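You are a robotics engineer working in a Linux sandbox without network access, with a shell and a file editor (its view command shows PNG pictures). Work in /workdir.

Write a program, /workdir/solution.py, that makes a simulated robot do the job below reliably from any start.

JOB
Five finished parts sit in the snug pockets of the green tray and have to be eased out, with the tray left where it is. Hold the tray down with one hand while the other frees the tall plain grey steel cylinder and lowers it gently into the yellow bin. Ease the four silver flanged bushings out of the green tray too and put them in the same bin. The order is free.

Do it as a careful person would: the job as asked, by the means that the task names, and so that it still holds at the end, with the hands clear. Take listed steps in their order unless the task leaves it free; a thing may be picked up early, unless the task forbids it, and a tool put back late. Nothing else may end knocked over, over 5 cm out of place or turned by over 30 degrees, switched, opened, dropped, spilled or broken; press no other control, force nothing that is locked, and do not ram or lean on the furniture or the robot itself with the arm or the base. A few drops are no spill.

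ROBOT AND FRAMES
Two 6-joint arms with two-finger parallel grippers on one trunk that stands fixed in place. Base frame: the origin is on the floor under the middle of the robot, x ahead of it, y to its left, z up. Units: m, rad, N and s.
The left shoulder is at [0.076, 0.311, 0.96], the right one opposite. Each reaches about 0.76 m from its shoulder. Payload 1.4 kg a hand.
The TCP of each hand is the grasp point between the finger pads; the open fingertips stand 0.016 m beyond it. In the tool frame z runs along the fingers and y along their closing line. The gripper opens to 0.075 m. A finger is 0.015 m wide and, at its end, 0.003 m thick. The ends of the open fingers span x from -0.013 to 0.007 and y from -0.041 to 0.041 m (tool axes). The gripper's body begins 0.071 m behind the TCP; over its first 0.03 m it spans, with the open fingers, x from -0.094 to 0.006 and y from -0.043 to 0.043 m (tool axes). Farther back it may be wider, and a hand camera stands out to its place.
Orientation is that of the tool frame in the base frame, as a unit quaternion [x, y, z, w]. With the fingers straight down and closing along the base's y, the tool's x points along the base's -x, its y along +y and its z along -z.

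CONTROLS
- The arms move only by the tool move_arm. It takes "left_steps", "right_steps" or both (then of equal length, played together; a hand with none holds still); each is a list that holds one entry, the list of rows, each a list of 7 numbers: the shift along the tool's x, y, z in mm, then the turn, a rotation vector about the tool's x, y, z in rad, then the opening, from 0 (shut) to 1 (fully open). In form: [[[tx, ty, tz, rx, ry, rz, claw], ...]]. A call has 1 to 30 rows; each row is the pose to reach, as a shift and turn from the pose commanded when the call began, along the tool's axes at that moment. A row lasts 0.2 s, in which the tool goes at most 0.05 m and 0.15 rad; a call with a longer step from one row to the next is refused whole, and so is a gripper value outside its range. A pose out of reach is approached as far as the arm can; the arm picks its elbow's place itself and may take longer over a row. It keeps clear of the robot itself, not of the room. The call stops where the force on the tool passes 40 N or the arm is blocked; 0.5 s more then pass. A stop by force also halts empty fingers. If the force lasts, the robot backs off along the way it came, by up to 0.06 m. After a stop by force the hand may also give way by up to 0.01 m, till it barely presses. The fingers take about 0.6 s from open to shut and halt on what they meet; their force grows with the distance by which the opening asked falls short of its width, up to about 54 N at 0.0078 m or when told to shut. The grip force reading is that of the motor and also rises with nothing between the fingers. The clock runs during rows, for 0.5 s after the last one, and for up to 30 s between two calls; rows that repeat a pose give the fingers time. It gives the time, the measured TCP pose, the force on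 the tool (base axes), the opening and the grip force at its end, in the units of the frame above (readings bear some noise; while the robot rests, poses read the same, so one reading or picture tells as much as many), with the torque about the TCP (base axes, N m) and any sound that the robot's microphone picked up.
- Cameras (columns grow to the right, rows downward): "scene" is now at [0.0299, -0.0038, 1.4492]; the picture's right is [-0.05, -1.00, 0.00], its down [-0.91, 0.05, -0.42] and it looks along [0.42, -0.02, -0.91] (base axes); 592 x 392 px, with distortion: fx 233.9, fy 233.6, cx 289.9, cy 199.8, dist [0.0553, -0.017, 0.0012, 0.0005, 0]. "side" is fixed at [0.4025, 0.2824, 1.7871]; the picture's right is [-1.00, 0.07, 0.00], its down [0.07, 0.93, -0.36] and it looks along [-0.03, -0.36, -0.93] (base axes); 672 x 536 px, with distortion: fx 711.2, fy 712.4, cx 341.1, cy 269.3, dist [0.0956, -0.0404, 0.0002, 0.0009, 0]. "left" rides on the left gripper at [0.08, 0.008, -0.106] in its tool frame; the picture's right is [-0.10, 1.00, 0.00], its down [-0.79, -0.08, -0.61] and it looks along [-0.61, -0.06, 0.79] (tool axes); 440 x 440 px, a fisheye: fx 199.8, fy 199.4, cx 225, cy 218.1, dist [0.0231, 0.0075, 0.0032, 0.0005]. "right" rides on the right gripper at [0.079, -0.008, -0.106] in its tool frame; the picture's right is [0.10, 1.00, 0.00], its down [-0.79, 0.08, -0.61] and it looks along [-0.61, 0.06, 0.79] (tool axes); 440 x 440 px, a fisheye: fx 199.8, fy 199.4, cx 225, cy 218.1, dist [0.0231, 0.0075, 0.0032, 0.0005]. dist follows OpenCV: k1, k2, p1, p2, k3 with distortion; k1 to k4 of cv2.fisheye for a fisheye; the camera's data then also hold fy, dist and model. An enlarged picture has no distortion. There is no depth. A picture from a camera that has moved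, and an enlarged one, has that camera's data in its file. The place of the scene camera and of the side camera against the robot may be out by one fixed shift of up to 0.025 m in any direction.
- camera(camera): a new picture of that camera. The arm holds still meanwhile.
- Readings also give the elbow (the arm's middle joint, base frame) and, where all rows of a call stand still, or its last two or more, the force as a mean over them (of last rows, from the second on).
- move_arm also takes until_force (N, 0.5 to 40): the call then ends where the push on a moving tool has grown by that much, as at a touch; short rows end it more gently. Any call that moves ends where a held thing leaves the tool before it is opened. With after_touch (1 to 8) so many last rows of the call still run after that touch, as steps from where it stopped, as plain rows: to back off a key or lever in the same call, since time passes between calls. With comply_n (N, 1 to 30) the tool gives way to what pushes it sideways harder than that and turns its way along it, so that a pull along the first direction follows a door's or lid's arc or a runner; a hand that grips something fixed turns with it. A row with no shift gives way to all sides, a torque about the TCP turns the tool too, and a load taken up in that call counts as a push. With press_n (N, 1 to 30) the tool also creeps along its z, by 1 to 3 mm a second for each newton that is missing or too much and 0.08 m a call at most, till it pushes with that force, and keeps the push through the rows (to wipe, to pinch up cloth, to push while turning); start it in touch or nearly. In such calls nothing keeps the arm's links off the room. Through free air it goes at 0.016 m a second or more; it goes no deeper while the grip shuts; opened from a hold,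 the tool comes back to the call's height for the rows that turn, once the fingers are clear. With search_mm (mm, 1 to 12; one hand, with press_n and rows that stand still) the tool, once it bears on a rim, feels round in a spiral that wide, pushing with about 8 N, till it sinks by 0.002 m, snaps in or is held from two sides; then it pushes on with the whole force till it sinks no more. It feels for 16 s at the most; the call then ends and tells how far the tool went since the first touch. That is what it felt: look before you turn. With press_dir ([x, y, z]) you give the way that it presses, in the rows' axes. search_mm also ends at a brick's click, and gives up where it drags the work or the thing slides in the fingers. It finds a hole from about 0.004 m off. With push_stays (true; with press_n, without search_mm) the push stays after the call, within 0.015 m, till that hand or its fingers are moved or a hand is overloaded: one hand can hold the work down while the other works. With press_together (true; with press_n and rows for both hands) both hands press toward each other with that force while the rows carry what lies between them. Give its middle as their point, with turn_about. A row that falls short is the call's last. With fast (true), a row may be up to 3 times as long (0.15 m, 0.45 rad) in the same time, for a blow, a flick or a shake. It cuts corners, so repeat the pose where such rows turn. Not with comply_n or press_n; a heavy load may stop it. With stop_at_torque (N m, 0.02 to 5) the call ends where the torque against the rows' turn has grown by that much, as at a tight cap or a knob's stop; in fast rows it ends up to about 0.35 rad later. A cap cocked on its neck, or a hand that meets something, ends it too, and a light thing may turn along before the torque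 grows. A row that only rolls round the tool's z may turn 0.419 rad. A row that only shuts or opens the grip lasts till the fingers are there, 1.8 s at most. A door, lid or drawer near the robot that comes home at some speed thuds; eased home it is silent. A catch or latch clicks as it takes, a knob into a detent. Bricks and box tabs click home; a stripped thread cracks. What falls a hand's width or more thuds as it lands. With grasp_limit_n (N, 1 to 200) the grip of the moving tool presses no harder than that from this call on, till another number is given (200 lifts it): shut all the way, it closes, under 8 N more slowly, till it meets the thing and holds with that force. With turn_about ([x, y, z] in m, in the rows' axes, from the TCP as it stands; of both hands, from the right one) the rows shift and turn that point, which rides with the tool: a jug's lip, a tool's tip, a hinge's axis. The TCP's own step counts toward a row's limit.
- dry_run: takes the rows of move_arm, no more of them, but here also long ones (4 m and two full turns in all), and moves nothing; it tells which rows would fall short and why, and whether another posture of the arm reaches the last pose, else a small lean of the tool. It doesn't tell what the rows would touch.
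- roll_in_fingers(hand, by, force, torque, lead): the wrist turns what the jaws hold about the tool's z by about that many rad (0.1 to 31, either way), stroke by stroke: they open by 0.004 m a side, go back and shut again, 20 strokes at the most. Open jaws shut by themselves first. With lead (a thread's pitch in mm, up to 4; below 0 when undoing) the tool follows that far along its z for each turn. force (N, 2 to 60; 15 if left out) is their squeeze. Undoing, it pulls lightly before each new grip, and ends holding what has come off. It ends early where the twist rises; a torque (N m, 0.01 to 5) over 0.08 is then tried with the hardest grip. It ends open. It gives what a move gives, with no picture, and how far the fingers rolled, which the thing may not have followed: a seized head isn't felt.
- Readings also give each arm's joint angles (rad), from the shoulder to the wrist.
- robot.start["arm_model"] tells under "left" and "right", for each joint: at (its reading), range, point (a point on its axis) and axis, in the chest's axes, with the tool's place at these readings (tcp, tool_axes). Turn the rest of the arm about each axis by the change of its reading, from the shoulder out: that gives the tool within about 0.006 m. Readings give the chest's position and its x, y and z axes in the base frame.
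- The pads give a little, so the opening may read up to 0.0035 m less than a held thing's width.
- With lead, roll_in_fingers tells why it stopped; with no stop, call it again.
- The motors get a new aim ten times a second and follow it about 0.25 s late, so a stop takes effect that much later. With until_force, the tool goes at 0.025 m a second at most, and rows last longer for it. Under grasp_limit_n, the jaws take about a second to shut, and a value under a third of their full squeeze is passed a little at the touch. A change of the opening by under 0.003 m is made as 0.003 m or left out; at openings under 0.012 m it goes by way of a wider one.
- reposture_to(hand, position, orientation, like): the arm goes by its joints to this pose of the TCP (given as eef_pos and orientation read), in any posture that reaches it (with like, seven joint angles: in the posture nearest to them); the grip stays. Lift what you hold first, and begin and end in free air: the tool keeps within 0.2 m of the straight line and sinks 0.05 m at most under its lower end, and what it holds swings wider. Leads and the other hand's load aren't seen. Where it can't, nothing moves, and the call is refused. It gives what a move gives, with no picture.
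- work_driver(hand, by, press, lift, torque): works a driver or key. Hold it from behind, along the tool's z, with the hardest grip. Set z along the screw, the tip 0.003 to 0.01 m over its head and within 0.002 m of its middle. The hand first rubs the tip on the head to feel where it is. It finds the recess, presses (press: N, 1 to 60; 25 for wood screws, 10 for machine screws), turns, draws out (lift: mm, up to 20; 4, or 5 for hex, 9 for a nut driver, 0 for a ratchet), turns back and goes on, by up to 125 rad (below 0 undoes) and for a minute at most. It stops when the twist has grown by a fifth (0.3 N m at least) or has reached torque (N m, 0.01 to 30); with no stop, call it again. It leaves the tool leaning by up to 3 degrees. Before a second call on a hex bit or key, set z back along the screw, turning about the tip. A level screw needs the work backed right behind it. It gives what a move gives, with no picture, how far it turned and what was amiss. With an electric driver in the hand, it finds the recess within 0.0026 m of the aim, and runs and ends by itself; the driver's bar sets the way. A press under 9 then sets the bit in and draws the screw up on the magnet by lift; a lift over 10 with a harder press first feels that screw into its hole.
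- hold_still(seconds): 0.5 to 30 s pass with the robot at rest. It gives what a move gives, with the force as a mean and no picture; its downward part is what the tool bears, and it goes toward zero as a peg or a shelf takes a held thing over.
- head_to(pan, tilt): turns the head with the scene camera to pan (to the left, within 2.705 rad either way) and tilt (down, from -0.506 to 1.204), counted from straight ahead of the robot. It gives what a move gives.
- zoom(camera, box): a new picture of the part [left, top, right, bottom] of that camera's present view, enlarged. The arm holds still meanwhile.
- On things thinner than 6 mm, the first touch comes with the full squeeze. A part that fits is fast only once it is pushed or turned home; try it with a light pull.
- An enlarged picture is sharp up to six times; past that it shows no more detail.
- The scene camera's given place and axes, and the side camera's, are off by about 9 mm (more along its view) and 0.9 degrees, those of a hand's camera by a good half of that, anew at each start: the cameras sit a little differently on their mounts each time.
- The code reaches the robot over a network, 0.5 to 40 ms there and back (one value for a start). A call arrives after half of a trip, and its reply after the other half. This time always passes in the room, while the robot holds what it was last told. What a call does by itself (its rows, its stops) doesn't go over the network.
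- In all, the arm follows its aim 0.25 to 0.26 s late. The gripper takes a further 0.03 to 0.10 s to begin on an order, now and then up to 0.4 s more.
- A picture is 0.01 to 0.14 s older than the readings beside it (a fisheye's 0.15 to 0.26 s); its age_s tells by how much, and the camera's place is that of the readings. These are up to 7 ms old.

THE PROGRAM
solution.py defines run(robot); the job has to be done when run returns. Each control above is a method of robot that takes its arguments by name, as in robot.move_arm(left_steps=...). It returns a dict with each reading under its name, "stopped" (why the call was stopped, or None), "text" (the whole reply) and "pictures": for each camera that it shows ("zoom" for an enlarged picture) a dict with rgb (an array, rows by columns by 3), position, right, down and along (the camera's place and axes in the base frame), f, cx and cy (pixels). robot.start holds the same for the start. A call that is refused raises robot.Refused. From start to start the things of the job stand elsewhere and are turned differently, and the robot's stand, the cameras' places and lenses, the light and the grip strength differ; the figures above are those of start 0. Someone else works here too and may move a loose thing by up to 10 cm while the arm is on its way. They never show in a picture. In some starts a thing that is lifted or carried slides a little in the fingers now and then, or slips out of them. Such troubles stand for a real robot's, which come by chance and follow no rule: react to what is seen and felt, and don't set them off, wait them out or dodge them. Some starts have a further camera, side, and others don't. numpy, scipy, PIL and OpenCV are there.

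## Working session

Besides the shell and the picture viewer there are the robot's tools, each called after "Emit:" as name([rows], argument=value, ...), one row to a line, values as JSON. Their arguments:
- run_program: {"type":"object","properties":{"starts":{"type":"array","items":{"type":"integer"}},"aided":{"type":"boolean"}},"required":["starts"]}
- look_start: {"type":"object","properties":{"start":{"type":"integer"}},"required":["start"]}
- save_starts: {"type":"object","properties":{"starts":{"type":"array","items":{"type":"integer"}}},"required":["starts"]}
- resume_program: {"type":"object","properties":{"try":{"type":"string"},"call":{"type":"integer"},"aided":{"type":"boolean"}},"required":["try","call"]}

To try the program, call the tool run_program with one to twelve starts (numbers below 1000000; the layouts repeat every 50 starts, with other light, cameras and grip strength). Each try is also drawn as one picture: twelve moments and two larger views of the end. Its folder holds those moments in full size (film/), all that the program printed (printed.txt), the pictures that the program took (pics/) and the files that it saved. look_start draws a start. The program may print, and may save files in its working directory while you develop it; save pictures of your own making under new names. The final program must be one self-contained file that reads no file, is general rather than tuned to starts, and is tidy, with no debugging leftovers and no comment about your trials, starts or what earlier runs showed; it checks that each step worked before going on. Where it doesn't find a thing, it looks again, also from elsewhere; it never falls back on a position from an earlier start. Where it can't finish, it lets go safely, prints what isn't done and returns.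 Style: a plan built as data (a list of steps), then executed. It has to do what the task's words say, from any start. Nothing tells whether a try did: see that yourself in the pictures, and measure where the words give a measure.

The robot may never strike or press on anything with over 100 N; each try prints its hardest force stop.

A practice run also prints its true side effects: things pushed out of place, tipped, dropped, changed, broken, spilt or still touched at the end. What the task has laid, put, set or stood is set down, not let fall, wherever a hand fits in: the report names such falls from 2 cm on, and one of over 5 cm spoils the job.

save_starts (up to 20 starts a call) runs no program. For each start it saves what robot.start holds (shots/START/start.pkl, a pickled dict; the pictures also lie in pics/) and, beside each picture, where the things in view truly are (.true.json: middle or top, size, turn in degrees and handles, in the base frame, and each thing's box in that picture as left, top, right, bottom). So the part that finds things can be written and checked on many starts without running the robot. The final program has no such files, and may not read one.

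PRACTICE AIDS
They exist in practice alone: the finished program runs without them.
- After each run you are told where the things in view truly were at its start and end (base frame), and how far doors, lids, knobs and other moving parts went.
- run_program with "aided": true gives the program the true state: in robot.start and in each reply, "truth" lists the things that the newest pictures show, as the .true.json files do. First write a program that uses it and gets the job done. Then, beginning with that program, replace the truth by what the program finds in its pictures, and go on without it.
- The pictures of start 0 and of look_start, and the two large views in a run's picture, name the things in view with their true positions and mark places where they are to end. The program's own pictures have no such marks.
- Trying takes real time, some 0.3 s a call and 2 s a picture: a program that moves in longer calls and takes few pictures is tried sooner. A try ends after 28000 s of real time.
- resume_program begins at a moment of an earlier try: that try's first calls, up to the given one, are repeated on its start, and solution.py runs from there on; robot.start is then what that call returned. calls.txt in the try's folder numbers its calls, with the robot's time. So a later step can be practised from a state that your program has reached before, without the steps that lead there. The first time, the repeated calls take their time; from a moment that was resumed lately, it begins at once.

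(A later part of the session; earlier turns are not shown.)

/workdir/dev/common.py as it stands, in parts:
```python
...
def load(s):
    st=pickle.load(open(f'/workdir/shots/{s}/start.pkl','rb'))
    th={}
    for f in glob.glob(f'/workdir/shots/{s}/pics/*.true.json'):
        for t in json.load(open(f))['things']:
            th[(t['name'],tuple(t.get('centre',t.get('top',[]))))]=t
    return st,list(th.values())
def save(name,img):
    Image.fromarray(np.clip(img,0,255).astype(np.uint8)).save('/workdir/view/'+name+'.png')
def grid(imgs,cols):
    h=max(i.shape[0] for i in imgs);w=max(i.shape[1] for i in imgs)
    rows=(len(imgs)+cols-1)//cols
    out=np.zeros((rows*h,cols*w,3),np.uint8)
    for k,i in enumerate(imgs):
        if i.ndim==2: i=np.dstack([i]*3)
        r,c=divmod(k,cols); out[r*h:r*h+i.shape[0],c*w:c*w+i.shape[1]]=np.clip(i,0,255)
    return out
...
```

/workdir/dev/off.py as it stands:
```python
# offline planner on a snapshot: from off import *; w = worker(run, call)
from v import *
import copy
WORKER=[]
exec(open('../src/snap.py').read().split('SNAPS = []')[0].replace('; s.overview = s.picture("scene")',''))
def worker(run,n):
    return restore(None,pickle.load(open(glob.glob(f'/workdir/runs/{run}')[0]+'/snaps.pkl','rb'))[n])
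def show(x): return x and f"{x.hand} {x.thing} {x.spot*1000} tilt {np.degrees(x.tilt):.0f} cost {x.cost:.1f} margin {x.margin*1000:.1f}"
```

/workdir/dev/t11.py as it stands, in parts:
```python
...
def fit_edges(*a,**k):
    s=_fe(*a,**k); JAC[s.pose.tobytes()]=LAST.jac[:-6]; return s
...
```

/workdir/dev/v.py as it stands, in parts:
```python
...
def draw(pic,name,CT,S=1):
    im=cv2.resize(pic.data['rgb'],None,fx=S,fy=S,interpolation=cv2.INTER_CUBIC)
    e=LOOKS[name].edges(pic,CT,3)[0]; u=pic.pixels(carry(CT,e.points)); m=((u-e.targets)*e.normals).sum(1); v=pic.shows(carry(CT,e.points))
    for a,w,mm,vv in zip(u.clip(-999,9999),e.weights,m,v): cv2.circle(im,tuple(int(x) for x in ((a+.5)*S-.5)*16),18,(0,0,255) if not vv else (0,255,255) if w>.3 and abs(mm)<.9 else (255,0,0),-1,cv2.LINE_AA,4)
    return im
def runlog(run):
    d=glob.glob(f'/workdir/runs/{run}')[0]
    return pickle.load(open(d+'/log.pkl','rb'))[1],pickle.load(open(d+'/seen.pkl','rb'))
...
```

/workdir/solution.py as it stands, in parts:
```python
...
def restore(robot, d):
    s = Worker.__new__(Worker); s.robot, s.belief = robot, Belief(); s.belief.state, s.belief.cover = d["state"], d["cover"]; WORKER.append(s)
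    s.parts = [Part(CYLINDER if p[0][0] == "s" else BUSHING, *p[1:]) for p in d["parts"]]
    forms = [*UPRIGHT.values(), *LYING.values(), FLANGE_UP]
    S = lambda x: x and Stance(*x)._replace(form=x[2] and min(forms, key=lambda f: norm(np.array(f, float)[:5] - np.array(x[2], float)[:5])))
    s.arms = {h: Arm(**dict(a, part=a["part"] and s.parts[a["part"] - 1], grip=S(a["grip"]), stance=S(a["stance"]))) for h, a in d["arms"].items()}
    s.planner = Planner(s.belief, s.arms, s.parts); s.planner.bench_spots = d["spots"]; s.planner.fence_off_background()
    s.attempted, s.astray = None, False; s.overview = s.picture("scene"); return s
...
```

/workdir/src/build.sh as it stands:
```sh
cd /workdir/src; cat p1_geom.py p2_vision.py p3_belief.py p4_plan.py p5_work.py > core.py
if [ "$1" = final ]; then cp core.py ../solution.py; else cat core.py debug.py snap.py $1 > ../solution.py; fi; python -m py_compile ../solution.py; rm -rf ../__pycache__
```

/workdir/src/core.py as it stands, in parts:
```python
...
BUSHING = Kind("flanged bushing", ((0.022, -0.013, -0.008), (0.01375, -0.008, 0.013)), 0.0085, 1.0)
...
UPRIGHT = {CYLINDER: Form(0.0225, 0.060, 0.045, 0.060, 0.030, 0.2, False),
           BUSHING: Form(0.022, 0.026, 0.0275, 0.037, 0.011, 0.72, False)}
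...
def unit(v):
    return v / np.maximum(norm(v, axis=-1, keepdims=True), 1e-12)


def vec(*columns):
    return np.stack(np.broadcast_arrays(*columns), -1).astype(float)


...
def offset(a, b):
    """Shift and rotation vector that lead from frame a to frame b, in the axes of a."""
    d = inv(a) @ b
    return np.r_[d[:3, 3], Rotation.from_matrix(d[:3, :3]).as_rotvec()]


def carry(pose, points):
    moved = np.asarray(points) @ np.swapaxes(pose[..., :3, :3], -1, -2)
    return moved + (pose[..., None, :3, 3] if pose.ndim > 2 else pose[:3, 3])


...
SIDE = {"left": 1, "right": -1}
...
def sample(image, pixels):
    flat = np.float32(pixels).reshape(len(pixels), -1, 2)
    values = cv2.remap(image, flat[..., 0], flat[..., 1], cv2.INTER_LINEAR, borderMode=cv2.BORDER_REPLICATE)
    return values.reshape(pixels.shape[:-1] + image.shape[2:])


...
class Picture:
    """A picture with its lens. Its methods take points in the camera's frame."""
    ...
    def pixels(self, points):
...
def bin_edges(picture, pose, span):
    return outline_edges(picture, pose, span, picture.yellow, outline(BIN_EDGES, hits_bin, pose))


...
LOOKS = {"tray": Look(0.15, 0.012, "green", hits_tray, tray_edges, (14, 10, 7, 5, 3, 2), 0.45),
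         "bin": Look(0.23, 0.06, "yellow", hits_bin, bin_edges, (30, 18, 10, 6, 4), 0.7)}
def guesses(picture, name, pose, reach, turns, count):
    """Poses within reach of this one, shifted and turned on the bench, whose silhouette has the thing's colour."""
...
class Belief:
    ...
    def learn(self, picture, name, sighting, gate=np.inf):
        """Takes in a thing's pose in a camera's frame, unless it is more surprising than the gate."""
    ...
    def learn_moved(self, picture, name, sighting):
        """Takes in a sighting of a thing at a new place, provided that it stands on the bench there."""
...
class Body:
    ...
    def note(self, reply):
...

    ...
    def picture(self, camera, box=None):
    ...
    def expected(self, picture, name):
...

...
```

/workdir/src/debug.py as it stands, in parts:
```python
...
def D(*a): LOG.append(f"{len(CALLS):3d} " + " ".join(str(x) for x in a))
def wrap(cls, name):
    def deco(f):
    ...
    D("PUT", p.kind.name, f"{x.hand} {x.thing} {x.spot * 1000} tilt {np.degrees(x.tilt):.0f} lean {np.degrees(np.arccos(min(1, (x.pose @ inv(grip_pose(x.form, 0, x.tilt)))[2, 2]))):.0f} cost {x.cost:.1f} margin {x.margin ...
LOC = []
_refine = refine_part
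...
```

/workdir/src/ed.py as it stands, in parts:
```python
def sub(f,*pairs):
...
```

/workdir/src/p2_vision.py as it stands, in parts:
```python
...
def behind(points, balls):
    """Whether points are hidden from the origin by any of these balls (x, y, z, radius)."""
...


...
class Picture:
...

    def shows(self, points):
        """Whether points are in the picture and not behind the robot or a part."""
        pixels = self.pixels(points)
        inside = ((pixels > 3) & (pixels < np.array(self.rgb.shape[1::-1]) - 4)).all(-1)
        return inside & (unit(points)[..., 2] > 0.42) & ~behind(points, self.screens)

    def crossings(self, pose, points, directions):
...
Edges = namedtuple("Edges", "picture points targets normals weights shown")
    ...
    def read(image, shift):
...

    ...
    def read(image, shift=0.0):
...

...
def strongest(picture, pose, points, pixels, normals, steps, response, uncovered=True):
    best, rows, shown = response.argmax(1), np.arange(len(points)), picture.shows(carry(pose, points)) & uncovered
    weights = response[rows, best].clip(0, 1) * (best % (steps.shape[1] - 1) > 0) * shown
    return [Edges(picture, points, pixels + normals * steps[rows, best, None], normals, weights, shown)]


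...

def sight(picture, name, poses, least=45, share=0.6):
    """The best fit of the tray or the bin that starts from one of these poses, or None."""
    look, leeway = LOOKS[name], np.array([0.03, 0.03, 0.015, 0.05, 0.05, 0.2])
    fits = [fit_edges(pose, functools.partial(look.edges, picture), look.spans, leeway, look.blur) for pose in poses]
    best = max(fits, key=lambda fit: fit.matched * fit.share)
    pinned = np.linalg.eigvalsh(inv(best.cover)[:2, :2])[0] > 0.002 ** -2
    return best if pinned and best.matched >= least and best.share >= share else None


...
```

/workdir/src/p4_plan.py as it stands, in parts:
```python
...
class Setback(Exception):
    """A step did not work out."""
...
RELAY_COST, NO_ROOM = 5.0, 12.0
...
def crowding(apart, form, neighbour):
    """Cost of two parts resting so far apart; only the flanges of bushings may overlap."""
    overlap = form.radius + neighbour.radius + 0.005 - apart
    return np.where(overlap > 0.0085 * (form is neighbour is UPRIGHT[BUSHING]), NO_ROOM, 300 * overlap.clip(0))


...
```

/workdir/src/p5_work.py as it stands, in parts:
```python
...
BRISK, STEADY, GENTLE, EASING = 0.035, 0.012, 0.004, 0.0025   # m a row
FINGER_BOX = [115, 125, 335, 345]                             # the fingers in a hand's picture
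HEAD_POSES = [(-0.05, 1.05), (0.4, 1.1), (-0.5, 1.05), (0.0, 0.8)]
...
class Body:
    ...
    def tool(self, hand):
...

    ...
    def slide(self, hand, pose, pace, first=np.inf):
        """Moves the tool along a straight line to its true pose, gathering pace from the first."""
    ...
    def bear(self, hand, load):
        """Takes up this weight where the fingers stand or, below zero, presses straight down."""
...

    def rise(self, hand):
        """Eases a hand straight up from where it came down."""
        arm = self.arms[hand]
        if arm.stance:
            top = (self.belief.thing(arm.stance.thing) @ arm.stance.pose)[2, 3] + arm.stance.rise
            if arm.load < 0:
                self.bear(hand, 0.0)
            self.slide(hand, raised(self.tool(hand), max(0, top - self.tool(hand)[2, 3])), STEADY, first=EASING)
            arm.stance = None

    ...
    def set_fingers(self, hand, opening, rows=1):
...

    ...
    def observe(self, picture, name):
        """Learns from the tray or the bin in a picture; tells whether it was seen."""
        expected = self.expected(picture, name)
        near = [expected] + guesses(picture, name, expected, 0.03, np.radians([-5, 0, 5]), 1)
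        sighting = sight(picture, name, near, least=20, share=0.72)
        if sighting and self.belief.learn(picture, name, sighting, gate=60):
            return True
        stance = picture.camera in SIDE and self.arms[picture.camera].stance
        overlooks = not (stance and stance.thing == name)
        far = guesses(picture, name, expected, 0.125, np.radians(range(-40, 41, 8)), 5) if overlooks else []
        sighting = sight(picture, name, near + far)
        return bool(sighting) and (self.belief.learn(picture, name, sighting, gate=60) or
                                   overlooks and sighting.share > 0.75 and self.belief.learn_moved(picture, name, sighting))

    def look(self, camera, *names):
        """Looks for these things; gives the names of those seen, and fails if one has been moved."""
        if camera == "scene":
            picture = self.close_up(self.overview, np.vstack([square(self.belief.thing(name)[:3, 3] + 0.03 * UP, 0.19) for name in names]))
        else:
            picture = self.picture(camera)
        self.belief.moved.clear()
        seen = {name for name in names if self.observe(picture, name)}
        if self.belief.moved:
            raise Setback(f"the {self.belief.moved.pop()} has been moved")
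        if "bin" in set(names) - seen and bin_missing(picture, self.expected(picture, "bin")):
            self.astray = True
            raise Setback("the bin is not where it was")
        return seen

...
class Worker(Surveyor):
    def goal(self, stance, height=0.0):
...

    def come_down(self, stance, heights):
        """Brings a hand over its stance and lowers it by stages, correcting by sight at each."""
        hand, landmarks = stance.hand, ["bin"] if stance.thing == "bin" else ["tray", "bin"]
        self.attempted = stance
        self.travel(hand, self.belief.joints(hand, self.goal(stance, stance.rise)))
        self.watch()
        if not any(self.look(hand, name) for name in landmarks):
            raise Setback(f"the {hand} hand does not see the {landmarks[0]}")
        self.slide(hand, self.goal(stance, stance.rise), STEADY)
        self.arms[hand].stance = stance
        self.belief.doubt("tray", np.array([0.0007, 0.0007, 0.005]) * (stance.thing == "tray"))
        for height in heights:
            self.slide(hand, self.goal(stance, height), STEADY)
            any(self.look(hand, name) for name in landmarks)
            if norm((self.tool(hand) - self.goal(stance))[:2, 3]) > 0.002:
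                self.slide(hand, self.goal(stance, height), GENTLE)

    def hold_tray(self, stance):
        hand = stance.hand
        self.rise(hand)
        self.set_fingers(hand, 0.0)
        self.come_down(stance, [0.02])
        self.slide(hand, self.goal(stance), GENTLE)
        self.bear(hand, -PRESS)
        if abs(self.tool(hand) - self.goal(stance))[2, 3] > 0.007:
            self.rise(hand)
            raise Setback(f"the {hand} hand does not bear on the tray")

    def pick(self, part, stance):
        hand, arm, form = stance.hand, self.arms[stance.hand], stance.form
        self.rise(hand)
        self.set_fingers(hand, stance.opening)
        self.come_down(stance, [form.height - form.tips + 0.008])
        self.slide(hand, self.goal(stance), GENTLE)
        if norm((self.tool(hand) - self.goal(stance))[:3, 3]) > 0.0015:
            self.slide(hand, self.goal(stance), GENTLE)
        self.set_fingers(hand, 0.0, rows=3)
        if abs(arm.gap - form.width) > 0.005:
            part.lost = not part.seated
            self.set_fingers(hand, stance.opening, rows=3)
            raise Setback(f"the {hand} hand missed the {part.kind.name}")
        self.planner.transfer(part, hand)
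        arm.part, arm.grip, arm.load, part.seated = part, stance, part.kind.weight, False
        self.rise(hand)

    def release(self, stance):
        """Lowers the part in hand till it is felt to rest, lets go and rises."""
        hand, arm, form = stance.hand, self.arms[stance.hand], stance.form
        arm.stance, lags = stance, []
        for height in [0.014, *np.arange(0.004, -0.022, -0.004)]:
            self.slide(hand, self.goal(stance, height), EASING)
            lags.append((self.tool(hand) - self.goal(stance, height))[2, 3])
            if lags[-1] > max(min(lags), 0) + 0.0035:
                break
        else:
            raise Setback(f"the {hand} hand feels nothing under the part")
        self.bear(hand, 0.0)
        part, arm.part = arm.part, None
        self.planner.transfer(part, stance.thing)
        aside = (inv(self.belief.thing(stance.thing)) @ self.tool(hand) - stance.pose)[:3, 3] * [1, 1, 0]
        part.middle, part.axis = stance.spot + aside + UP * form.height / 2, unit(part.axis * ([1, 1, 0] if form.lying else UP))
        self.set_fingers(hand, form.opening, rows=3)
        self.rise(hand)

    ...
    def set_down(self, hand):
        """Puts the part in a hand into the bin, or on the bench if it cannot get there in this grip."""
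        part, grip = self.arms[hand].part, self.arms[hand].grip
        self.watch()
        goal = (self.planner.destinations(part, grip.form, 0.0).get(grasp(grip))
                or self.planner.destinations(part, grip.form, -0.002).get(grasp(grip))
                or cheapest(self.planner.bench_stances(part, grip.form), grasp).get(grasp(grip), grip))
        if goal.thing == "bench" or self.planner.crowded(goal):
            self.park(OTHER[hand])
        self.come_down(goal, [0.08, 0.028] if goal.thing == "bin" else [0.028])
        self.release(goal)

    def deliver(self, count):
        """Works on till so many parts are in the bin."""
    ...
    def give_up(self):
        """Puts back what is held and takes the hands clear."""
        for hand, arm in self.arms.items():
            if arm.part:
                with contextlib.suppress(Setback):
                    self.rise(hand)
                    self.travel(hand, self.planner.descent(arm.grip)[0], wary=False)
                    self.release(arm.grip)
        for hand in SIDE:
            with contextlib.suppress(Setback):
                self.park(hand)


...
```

```bash
cd /workdir/dev; cat > a_.py <<'EOF'
from off import *
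ims=[]
for run,n in (('033_start228',231),('033_start228',154),('033_start228',151),('033_start231',217)):
    calls,seen=runlog(run); c,_,k,r=calls[n-1]
    w=worker(run,n-1); w.call=lambda *a,**kk:(w.note(r),r)[1]
    p=w.picture(k['camera']); ex=w.expected(p,'bin')
    print(run,n,'eye',inv(ex)[:3,3]*1000)
    for start in [ex]+guesses(p,'bin',ex,0.03,np.radians([-5,0,5]),1):
        s=fit_edges(start,functools.partial(bin_edges,p),LOOKS['bin'].spans,np.array([0.03, 0.03, 0.015, 0.05, 0.05, 0.2]),.7)
        e=bin_edges(p,s.pose,4)[0]; m=((p.pixels(carry(s.pose,e.points))-e.targets)*e.normals).sum(1); ok=(e.weights>.3)&(abs(m)<1.6)
        jy=((p.pixels(carry(s.pose,e.points+[0,1e-5,0]))-p.pixels(carry(s.pose,e.points)))*e.normals).sum(1)*100
        print('  start',inv(start)[:3,3]*1000,'fit',inv(s.pose)[:3,3]*1000,offset(ex,s.pose)[3:]*1000,s.matched,'%.2f'%s.share,'sig',np.sqrt(np.diag(s.cover))*1000,'cond',np.diag(inv(s.cover))[:3]**-.5*1000)
        print('    y-points',[(tuple((q*1000).round().tolist()),round(float(j),1)) for q,j in zip(e.points[ok],jy[ok]) if abs(j)>.05])
        ims.append(draw(p,'bin',s.pose))
save('a',grid(ims,4))
EOF
python a_.py
```

```text
033_start228 231 eye [  -2.2 -105.1  165.2]
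  start [  -2.2 -105.1  165.2] fit [  -3.4 -106.8  164.2] [-4.4  2.7  5.8] 50 0.89 sig [  2.3  15.6   0.6   4.5 116.1   7.8] cond [0.5 6.8 0.4]
    y-points [((-7.0, 118.0, 125.0), 0.2), ((-14.0, 118.0, 125.0), 0.2), ((-21.0, 118.0, 125.0), 0.2), ((-29.0, 118.0, 125.0), 0.2)]
  start [  -2.2 -133.1  165.2] fit [  -3.1 -124.1  164.1] [-4.9  0.9  5.6] 56 0.81 sig [  2.9   1.7   0.6   4.7 149.2   8.3] cond [0.5 0.5 0.4]
    y-points [((-63.0, -117.0, 94.0), -2.6), ((-63.0, -117.0, 87.0), -2.4), ((-63.0, -117.0, 80.0), -2.3), ((-63.0, -116.0, 73.0), -2.2), ((-73.0, -116.0, 80.0), -2.2), ((-73.0, -116.0, 73.0), -2.1), ((-73.0, -115.0, 66.0), -2.0), ((-73.0, -115.0, 59.0), -1.9), ((-73.0, -115.0, 52.0), -1.8), ((-72.0, -115.0, 45.0), -1.7)]
033_start228 154 eye [  14.1 -147.1   92.5]
  start [  14.1 -147.1   92.5] fit [  19.7 -143.1   91. ] [ -0.5 -14.   16.1] 43 0.98 sig [1.1 0.4 0.5 5.8 6.6 9.7] cond [0.6 0.4 0.4]
    y-points [((21.0, 118.0, 125.0), -0.1), ((14.0, 118.0, 125.0), -0.1), ((7.0, 118.0, 125.0), -0.1), ((0.0, 118.0, 125.0), -0.1), ((-41.0, -115.0, 0.0), -2.0), ((-34.0, -115.0, 0.0), -2.1), ((-28.0, -115.0, 0.0), -2.1), ((-21.0, -115.0, 0.0), -2.2), ((-14.0, -115.0, 0.0), -2.2), ((-7.0, -115.0, 0.0), -2.2), ((0.0, -115.0, 0.0), -2.3), ((7.0, -115.0, 0.0), -2.3), ((14.0, -115.0, 0.0), -2.3), ((21.0, -115.0, 0.0), -2.3), ((28.0, -115.0, 0.0), -2.3), ((73.0, -116.0, 80.0), -3.4), ((73.0, -116.0, 73.0), -3.3), ((73.0, -115.0, 66.0), -3.2), ((73.0, -115.0, 59.0), -3.0), ((73.0, -115.0, 52.0), -2.9), ((72.0, -115.0, 45.0), -2.7), ((72.0, -115.0, 38.0), -2.6), ((72.0, -115.0, 31.0), -2.5), ((72.0, -115.0, 24.0), -2.3), ((72.0, -114.0, 17.0), -2.2), ((72.0, -114.0, 10.0), -2.1)]
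  start [ -28.1 -161.2   92.5] fit [  19.6 -143.1   91.1] [  0.3 -14.1  16.5] 44 0.98 sig [1.1 0.4 0.5 5.8 6.3 9.4] cond [0.6 0.4 0.4]
    y-points [((21.0, 118.0, 125.0), -0.1), ((14.0, 118.0, 125.0), -0.1), ((7.0, 118.0, 125.0), -0.1), ((0.0, 118.0, 125.0), -0.1), ((-41.0, -115.0, 0.0), -2.0), ((-34.0, -115.0, 0.0), -2.1), ((-28.0, -115.0, 0.0), -2.1), ((-21.0, -115.0, 0.0), -2.2), ((-14.0, -115.0, 0.0), -2.2), ((-7.0, -115.0, 0.0), -2.2), ((0.0, -115.0, 0.0), -2.3), ((7.0, -115.0, 0.0), -2.3), ((14.0, -115.0, 0.0), -2.3), ((21.0, -115.0, 0.0), -2.3), ((28.0, -115.0, 0.0), -2.3), ((73.0, -116.0, 80.0), -3.4), ((73.0, -116.0, 73.0), -3.3), ((73.0, -115.0, 66.0), -3.2), ((73.0, -115.0, 59.0), -3.0), ((73.0, -115.0, 52.0), -2.9), ((72.0, -115.0, 45.0), -2.7), ((72.0, -115.0, 38.0), -2.6), ((72.0, -115.0, 31.0), -2.5), ((72.0, -115.0, 24.0), -2.3), ((72.0, -114.0, 17.0), -2.2), ((72.0, -114.0, 10.0), -2.1)]
033_start228 151 eye [  14.3 -148.2  144.1]
  start [  14.3 -148.2  144.1] fit [   7.4 -147.3  143.8] [ -4.2  22.7 -10.7] 58 0.76 sig [ 0.8  0.6  0.4  4.1  8.4 15.3] cond [0.6 0.4 0.4]
    y-points [((71.0, 118.0, 125.0), 0.1), ((7.0, 118.0, 125.0), 0.1), ((0.0, 118.0, 125.0), 0.1), ((-7.0, 118.0, 125.0), 0.1), ((-14.0, 118.0, 125.0), 0.1), ((74.0, -116.0, 122.0), -2.9), ((74.0, -116.0, 115.0), -2.8), ((74.0, -116.0, 101.0), -2.6), ((73.0, -116.0, 94.0), -2.4), ((73.0, -116.0, 87.0), -2.3), ((73.0, -116.0, 80.0), -2.2), ((73.0, -116.0, 73.0), -2.1), ((73.0, -115.0, 66.0), -2.1), ((73.0, -115.0, 59.0), -2.0), ((-73.0, -115.0, 66.0), -1.9), ((-73.0, -115.0, 59.0), -1.9), ((-73.0, -115.0, 52.0), -1.8), ((-72.0, -115.0, 45.0), -1.7)]
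  start [ -13.7 -156.2  144.1] fit [   6.7 -147.4  143.8] [-4.  23.9 -8.4] 61 0.79 sig [ 0.8  0.6  0.4  4.1  8.7 15.3] cond [0.6 0.4 0.4]
    y-points [((71.0, 118.0, 125.0), 0.1), ((7.0, 118.0, 125.0), 0.1), ((0.0, 118.0, 125.0), 0.1), ((-7.0, 118.0, 125.0), 0.1), ((-14.0, 118.0, 125.0), 0.1), ((74.0, -116.0, 122.0), -2.8), ((74.0, -116.0, 115.0), -2.7), ((74.0, -116.0, 101.0), -2.5), ((73.0, -116.0, 94.0), -2.4), ((73.0, -116.0, 87.0), -2.3), ((73.0, -116.0, 80.0), -2.2), ((73.0, -116.0, 73.0), -2.1), ((73.0, -115.0, 66.0), -2.0), ((73.0, -115.0, 59.0), -2.0), ((-73.0, -115.0, 66.0), -1.9), ((-73.0, -115.0, 59.0), -1.9), ((-73.0, -115.0, 52.0), -1.8), ((-72.0, -115.0, 45.0), -1.7)]
033_start231 217 eye [  6.1 -85.5 137.1]
  start [  6.1 -85.5 137.1] fit [  7.1 -85.1 136.9] [ 2.6  3.4 18.7] 16 0.76 sig [ 68.7 187.8   3.   29.6 187.5 148.7] cond [ 1.7 30.2  0.4]
    y-points []
  start [  -5.9 -113.5  137.1] fit [  10.3 -108.3  135.9] [-17.4   8.8 -92.3] 21 0.78 sig [ 68.1   3.6   1.9  18.9 186.3  78.6] cond [1.8 0.6 0.4]
    y-points [((-24.0, -116.0, 69.0), -3.2), ((-18.0, -116.0, 69.0), -3.3), ((-10.0, -116.0, 69.0), -3.4)]
```

View /workdir/view/a.png

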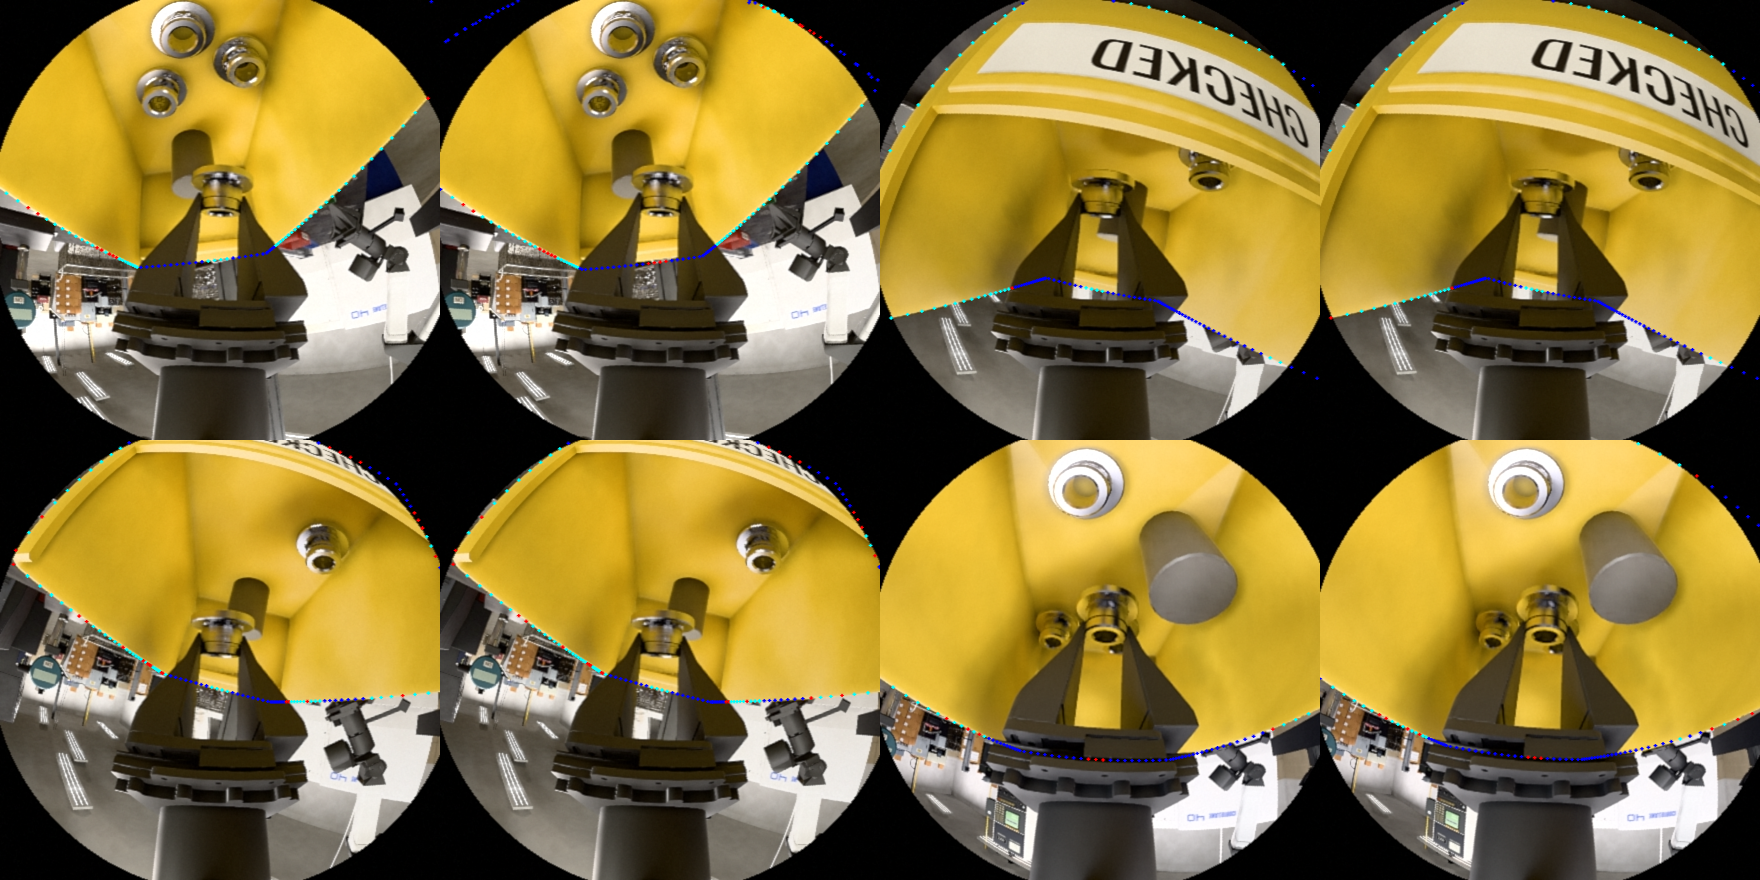

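```bash
cd /workdir/dev; cat > a_.py <<'EOF'
from off import *
for s in list(range(0,50,4))+[62,1012]:
    st=pickle.load(open(f'/workdir/shots/{s}/start.pkl','rb'))
    for h in SIDE:
        p=Picture(h,st['pictures'][h]); a=np.radians(np.arange(55,80,.1)); o=[]
        for az in np.radians([45,135,225,315]):
            px=p.pixels(vec(np.sin(a)*np.cos(az),np.sin(a)*np.sin(az),np.cos(a))); v=sample(p.rgb,px).sum(-1)
            i=np.flatnonzero(v>0)[-1]; o.append((np.degrees(a[i]),norm(px[i]-[p.data['cx'],p.data['cy']]),norm(px[i]-219.5)))
        o=np.array(o); print(s,h,p.rgb.shape[:2],p.data['f'],o[:,0],o[:,1],o[:,2],'black inside',(p.rgb[80:360,80:360].sum(2)==0).sum())
EOF
python a_.py
```

```text
0 left (440, 440) 199.8 [79.9 79.9 79.9 79.6] [307.3 307.3 307.3 305.7] [310.2 302.4 304.4 310.6] black inside 10
0 right (440, 440) 199.8 [79.9 79.9 79.9 79. ] [307.3 307.3 307.3 302.6] [310.2 302.4 304.4 307.5] black inside 6
4 left (440, 440) 199.8 [79.9 79.9 79.9 79.9] [307.3 307.3 307.3 307.3] [310.2 302.4 304.4 312.2] black inside 0
4 right (440, 440) 199.8 [79.9 79.3 79.7 79.9] [307.3 304.2 306.2 307.3] [310.2 299.3 303.4 312.2] black inside 5
8 left (440, 440) 199.8 [79.9 79.9 79.9 78.8] [307.3 307.3 307.3 301.6] [310.2 302.4 304.4 306.5] black inside 1
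8 right (440, 440) 199.8 [79.9 79.9 79.9 78.5] [307.3 307.3 307.3 300. ] [310.2 302.4 304.4 304.9] black inside 7
12 left (440, 440) 199.8 [79.9 79.9 79.9 79.9] [307.3 307.3 307.3 307.3] [310.2 302.4 304.4 312.2] black inside 2
12 right (440, 440) 199.8 [79.9 79.9 79.9 79.9] [307.3 307.3 307.3 307.3] [310.2 302.4 304.4 312.2] black inside 30
16 left (440, 440) 199.8 [79.8 79.9 79.4 78.9] [306.8 307.3 304.7 302.1] [309.7 302.4 301.8 307. ] black inside 2
16 right (440, 440) 199.8 [79.9 79.9 79.9 79.3] [307.3 307.3 307.3 304.2] [310.2 302.4 304.4 309.1] black inside 9
20 left (440, 440) 199.8 [79.9 79.8 79.9 79.9] [307.3 306.8 307.3 307.3] [310.2 301.9 304.4 312.2] black inside 16
20 right (440, 440) 199.8 [79.  79.9 79.6 79.9] [302.6 307.3 305.7 307.3] [305.5 302.4 302.9 312.2] black inside 33
24 left (440, 440) 199.8 [79.9 79.9 79.9 79.9] [307.3 307.3 307.3 307.3] [310.2 302.4 304.4 312.2] black inside 16
24 right (440, 440) 199.8 [79.9 79.9 79.9 79.3] [307.3 307.3 307.3 304.2] [310.2 302.4 304.4 309.1] black inside 96
28 left (440, 440) 199.8 [79.9 79.9 79.7 79.9] [307.3 307.3 306.2 307.3] [310.2 302.4 303.4 312.2] black inside 15
28 right (440, 440) 199.8 [79.9 79.9 79.9 79.9] [307.3 307.3 307.3 307.3] [310.2 302.4 304.4 312.2] black inside 76
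32 left (440, 440) 199.8 [79.9 79.9 79.9 79.9] [307.3 307.3 307.3 307.3] [310.2 302.4 304.4 312.2] black inside 84
32 right (440, 440) 199.8 [79.9 79.9 79.9 79.9] [307.3 307.3 307.3 307.3] [310.2 302.4 304.4 312.2] black inside 140
36 left (440, 440) 199.8 [79.5 79.9 79.2 79.6] [305.2 307.3 303.6 305.7] [308.1 302.4 300.8 310.6] black inside 55
36 right (440, 440) 199.8 [79.9 79.9 79.9 79.9] [307.3 307.3 307.3 307.3] [310.2 302.4 304.4 312.2] black inside 80
40 left (440, 440) 199.8 [79.9 79.9 79.9 79.9] [307.3 307.3 307.3 307.3] [310.2 302.4 304.4 312.2] black inside 36
40 right (440, 440) 199.8 [79.5 79.9 79.9 79.6] [305.2 307.3 307.3 305.7] [308.1 302.4 304.4 310.6] black inside 10
44 left (440, 440) 199.8 [79.8 79.9 79.9 79.3] [306.8 307.3 307.3 304.2] [309.7 302.4 304.4 309.1] black inside 57
44 right (440, 440) 199.8 [79.9 79.9 79.9 79. ] [307.3 307.3 307.3 302.6] [310.2 302.4 304.4 307.5] black inside 41
48 left (440, 440) 199.8 [79.9 79.9 79.9 79.9] [307.3 307.3 307.3 307.3] [310.2 302.4 304.4 312.2] black inside 23
48 right (440, 440) 199.8 [78.9 79.9 79.9 79.9] [302.1 307.3 307.3 307.3] [305.  302.4 304.4 312.2] black inside 1
62 left (440, 440) 199.8 [79.9 79.9 79.9 79.6] [307.3 307.3 307.3 305.7] [310.2 302.4 304.4 310.6] black inside 16
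62 right (440, 440) 199.8 [79.9 79.9 79.9 79.9] [307.3 307.3 307.3 307.3] [310.2 302.4 304.4 312.2] black inside 54
1012 left (440, 440) 199.8 [79.9 79.9 79.9 79.9] [307.3 307.3 307.3 307.3] [310.2 302.4 304.4 312.2] black inside 19
1012 right (440, 440) 199.8 [79.3 79.9 79.9 79.3] [304.2 307.3 307.3 304.2] [307.1 302.4 304.4 309.1] black inside 47
```

```bash
cd /workdir/dev; cat > a_.py <<'EOF'
from off import *
for h in SIDE:
    P=[Picture(h,pickle.load(open(f'/workdir/shots/{s}/start.pkl','rb'))['pictures'][h]) for s in range(50)]
    print({(p.data['f'],p.data['cx'],p.data['cy']) for p in P})
    m=np.mean([p.rgb for p in P],0); p=P[0]; a=np.radians(np.arange(55,75,.1)); o=[]
    for az in np.radians([45,135,225,315]):
        px=p.pixels(vec(np.sin(a)*np.cos(az),np.sin(a)*np.sin(az),np.cos(a))); v=sample(m,px).sum(-1)
        i=np.diff(v).argmin(); o.append((np.degrees(a[i]),norm(px[i]-[p.data['cx'],p.data['cy']]),norm(px[i]-219.5)))
    print(np.array(o).T)
EOF
python a_.py
```

```text
{(199.8, 225.0, 218.1)}
[[ 64.2  64.2  64.2  64.2]
 [234.5 234.5 234.5 234.5]
 [237.4 229.6 231.6 239.4]]
{(199.8, 225.0, 218.1)}
[[ 64.2  64.2  64.2  64.2]
 [234.5 234.5 234.5 234.5]
 [237.4 229.6 231.6 239.4]]
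```

```bash
cd /workdir/src; cat > /tmp/e.py <<'EOF'
from ed import *
sub('p2_vision.py',
('''    def shows(self, points):
        """Whether points are in the picture and not behind the robot or a part."""
        pixels = self.pixels(points)
        inside = ((pixels > 3) & (pixels < np.array(self.rgb.shape[1::-1]) - 4)).all(-1)
        return inside & (unit(points)[..., 2] > 0.42) & ~behind(points, self.screens)
''','''    def covers(self, pixels):
        """Whether pixels lie well within the picture's frame and a fisheye's circle."""
        circle = 1.145 * self.data["f"] if self.data.get("model") == "fisheye" else np.inf
        framed = ((pixels > 3) & (pixels < np.array(self.rgb.shape[1::-1]) - 4)).all(-1)
        return framed & (norm(pixels - [self.data["cx"], self.data["cy"]], axis=-1) < circle)

    def shows(self, points):
        """Whether points are in the picture and not behind the robot or a part."""
        return self.covers(self.pixels(points)) & (unit(points)[..., 2] > 0.42) & ~behind(points, self.screens)
'''),
('''    weights = response[rows, best].clip(0, 1) * (best % (steps.shape[1] - 1) > 0) * shown
    return [Edges(picture, points, pixels + normals * steps[rows, best, None], normals, weights, shown)]
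''','''    targets = pixels + normals * steps[rows, best, None]
    weights = response[rows, best].clip(0, 1) * (best % (steps.shape[1] - 1) > 0) * shown * picture.covers(targets)
    return [Edges(picture, points, targets, normals, weights, shown)]
'''),
('''def sight(picture, name, poses, least=45, share=0.6):
    """The best fit of the tray or the bin that starts from one of these poses, or None."""''',
'''def sight(picture, name, poses, least=45, share=0.6, play=0.002):
    """The best fit of the tray or the bin from one of these poses; None if too few edges match or leave more play."""'''),
('''> 0.002 ** -2''','''> play ** -2'''))
s=open('p5_work.py').read()
a=s.index('        expected = self.expected(picture, name)\n        near ='); b=s.index('    def look(self, camera, *names):')
s=s[:a]+'''        expected = self.expected(picture, name)
        stance = picture.camera in SIDE and self.arms[picture.camera].stance
        close_by = stance and stance.thing == name
        near = [expected] + ([] if close_by else guesses(picture, name, expected, 0.03, np.radians([-5, 0, 5]), 1))
        sighting = sight(picture, name, near, least=20, share=0.72, play=0.008 if close_by else 0.003)
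        if sighting and self.belief.learn(picture, name, sighting, gate=45):
            return True
        far = [] if close_by else guesses(picture, name, expected, 0.125, np.radians(range(-40, 41, 8)), 5)
        sighting = sight(picture, name, near + far)
        return bool(sighting) and (self.belief.learn(picture, name, sighting, gate=45) or
                                   not close_by and sighting.share > 0.75 and self.belief.learn_moved(picture, name, sighting))

'''+s[b:]
a=s.index('    def release(self, stance):'); b=s.index('        self.bear(hand, 0.0)\n        part, arm.part = arm.part, None')
s=s[:a]+'''    def touch_down(self, stance):
        """Lowers the part in hand till it is felt to rest; gives how far above its spot that is."""
        hand, lags = stance.hand, []
        self.arms[hand].stance = stance
        for height in [0.014, *np.arange(0.004, -0.022, -0.004)]:
            self.slide(hand, self.goal(stance, height), EASING)
            lags.append(self.shortfall(stance, height)[2])
            if lags[-1] > min(max(min(lags), 0) + 0.0035, HELD_UP):
                return height + lags[-1]
        raise Setback(f"the {hand} hand feels nothing under the part")

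    def release(self, stance):
        """Lets go of a part that rests, and rises."""
        hand, arm, form = stance.hand, self.arms[stance.hand], stance.form
'''+s[b:]
open('p5_work.py','w').write(s)
sub('p5_work.py',
('''FINGER_BOX = [115''','''HELD_UP = 0.012                                               # m too high, from which a hand has met something
FINGER_BOX = [115'''),
('''    def come_down(self, stance, heights):''','''    def shortfall(self, stance, height=0.0):
        """Where the hand is, counted from its goal."""
        return (self.tool(stance.hand) - self.goal(stance, height))[:3, 3]

    def come_down(self, stance, heights):'''),
('''            any(self.look(hand, name) for name in landmarks)
            if norm((self.tool(hand) - self.goal(stance))[:2, 3]) > 0.002:''',
'''            if self.shortfall(stance, height)[2] > HELD_UP:
                raise Setback(f"the {hand} hand has met something on its way down")
            any(self.look(hand, name) for name in landmarks)
            if norm(self.shortfall(stance)[:2]) > 0.002:'''),
('''abs(self.tool(hand) - self.goal(stance))[2, 3] > 0.007''','''abs(self.shortfall(stance)[2]) > 0.007'''),
('''        if norm((self.tool(hand) - self.goal(stance))[:3, 3]) > 0.0015:
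            self.slide(hand, self.goal(stance), GENTLE)
        self.set_fingers(hand, 0.0, rows=3)
        if abs(arm.gap - form.width) > 0.005:''',
'''        if norm(self.shortfall(stance)) > 0.0015:
            self.slide(hand, self.goal(stance), GENTLE)
        if norm(self.shortfall(stance)) < 0.008:
            self.set_fingers(hand, 0.0, rows=3)
        if abs(arm.gap - form.width) > 0.005:'''),
('''        self.come_down(goal, [0.08, 0.028] if goal.thing == "bin" else [0.028])
        self.release(goal)''',
'''        self.come_down(goal, [0.08, 0.028] if goal.thing == "bin" else [0.028])
        if self.touch_down(goal) > HELD_UP:
            raise Setback(f"the {part.kind.name} does not get down to its spot")
        self.release(goal)'''),
('''                    self.release(arm.grip)''','''                    self.touch_down(arm.grip)
                    self.release(arm.grip)'''))
sub('p4_plan.py',
('''    return np.where(overlap > 0.0085 * (form is neighbour is UPRIGHT[BUSHING]), NO_ROOM, 300 * overlap.clip(0))''',
'''    cost = 300 * overlap.clip(0) + 0.5 * np.exp(overlap.clip(max=0) / 0.006)
    return np.where(overlap > 0.0085 * (form is neighbour is UPRIGHT[BUSHING]), NO_ROOM, cost)'''))
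s=open('debug.py').read()
s=s.replace('LOC = []','''@wrap(Worker, "touch_down")
def _(old, s, x):
    h = old(s, x); D("  TOUCH %.1f" % (h * 1000)); return h
LOC = []''')
open('debug.py','w').write(s)
EOF
PYTHONPATH=. python /tmp/e.py; bash build.sh; cd ../dev
# touch heights in earlier runs
python - <<'EOF'
import glob,re,pickle,numpy as np
import sys; sys.path.insert(0,'.')
from off import *
H=[]
for r in sorted(glob.glob('../runs/033*')+glob.glob('../runs/029*')+glob.glob('../runs/032*')):
    S=pickle.load(open(r+'/snaps.pkl','rb'))
    for i in range(1,len(S)):
        for h in SIDE:
            a,b=S[i-1]['arms'][h],S[i]['arms'][h]
            if a['part'] and not b['part'] and b['stance'] and b['opening']>0 and b['opening']<.07:
                w=restore(None,S[i]); H.append((round(w.shortfall(w.arms[h].stance)[2]*1000,1),r[-12:],i))
H.sort(); print(len(H),H[:5],H[-10:])
EOF
cat > t12.py <<'EOF'
# all looks replayed from the snapshots: which outcomes change
from off import *
cv2.setNumThreads(1)
for run in sys.argv[1:]:
    calls,seen=runlog(run); snaps=pickle.load(open(f'/workdir/runs/{run}/snaps.pkl','rb')); o=[]; last=0
    for e in seen:
        n=e['call']; c,_,k,r=calls[n-1]
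        if k['camera']=='scene' or n<30 or not e['ok']: continue
        if n!=last: w=restore(None,copy.deepcopy(snaps[n-1])); w.call=lambda *a,**kk:(w.note(r),r)[1]; p=w.picture(k['camera'])
        last=n; ok=w.observe(p,e['name']); d=norm((inv(w.expected(p,e['name']))-inv(e['after']))[:3,3])*1000
        st=w.arms[p.camera].stance
        if not ok or d>2.5: o.append(f"{n} {e['name']} {st and st.thing} {ok} {d:.0f}")
    print(run,o,flush=True)
EOF
export OMP_NUM_THREADS=1 OPENBLAS_NUM_THREADS=1; timeout 500 python t12.py 033_start{228,218,213,215,217,220} & timeout 500 python t12.py 033_start{231,222,224,227,229,230}; wait
```

```text
116 [(np.float64(-4.0), '/029_start54', 104), (np.float64(-3.6), '/029_start60', 330), (np.float64(-3.6), '/029_start76', 110), (np.float64(-3.3), '033_start222', 146), (np.float64(-2.9), '/029_start60', 166)] [(np.float64(3.1), '033_start227', 288), (np.float64(3.6), '033_start231', 221), (np.float64(3.8), '033_start230', 101), (np.float64(4.1), '033_start220', 118), (np.float64(5.7), '032_start101', 370), (np.float64(6.1), '/029_start66', 200), (np.float64(6.5), '/029_start66', 104), (np.float64(9.3), '032_start114', 112), (np.float64(9.9), '033_start228', 123), (np.float64(56.6), '033_start228', 239)]
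033_start231 []
033_start228 ['148 bin None True 7', '151 bin bin False 4', '231 bin bin True 17']
033_start222 ['96 bin bin True 3']
033_start218 []
033_start224 []
033_start213 []
033_start215 []
033_start227 []
033_start217 []
033_start229 []
033_start220 []
033_start230 ['291 bin None False 5']
```

```bash
cd /workdir/dev; for r in 213 220 227 230; do echo == $r; grep -v "learn\|NOT SEEN\|refine" ../runs/033_start$r/dbg.txt | grep -B3 "slipped" | cut -c1-420; grep "FOUND" ../runs/033_start$r/dbg.txt | cut -c1-200; done
```

```text
== 213
chest axes: [[1.0, 0.0, 0.0], [0.0, 1.0, 0.0], [0.0, 0.0, 1.0]]
head pan, tilt: [-0.049, 1.049]
stopped in row 5 (left hand): the held thing left the tool; the commanded pose is now the measured one
121 SETBACK the flanged bushing slipped out of the left hand
162 FOUND flanged bushing bin [ 554.5 -132.2  731.7] [ 43.1 -25.6  16.6] tilt 3 tray [513.2 241.4 715.1]
== 220
chest axes: [[1.0, 0.0, 0.0], [0.0, 1.0, 0.0], [0.0, 0.0, 1.0]]
head pan, tilt: [-0.049, 1.051]
stopped in row 21 (right hand): the held thing left the tool; the commanded pose is now the measured one
 57 SETBACK the steel cylinder slipped out of the right hand
 81 FOUND steel cylinder tray [453.8   7.4 751.5] [ 72.9 -23.9  36.5] tilt 2 tray [476.3  80.7 715. ]
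== 227
chest axes: [[1.0, 0.0, 0.0], [0.0, 1.0, 0.0], [0.0, 0.0, 1.0]]
head pan, tilt: [-0.051, 1.052]
stopped in row 23 (right hand): the held thing left the tool; the commanded pose is now the measured one
 53 SETBACK the steel cylinder slipped out of the right hand
 75 FOUND steel cylinder tray [540.1 119.4 753.5] [-73.1  23.   38.7] tilt 17 tray [562.1 192.8 714.7]
== 230
chest axes: [[1.0, 0.0, 0.0], [0.0, 1.0, 0.0], [0.0, 0.0, 1.0]]
head pan, tilt: [-0.052, 1.051]
stopped in row 9 (left hand): the held thing left the tool; the commanded pose is now the measured one
135 SETBACK the flanged bushing slipped out of the left hand
--
chest axes: [[1.0, 0.0, 0.0], [0.0, 1.0, 0.0], [0.0, 0.0, 1.0]]
head pan, tilt: [-0.052, 1.051]
stopped in row 18 (left hand): the held thing left the tool; the commanded pose is now the measured one
186 SETBACK the flanged bushing slipped out of the left hand
158 FOUND flanged bushing tray [494.3 209.7 730.9] [25.7 24.5 17.1] tilt 5 tray [519.2 184.5 713.7]
208 FOUND flanged bushing tray [494.2 211.9 730.5] [27.9 24.7 16.7] tilt 3 tray [519.4 184.5 713.8]
```

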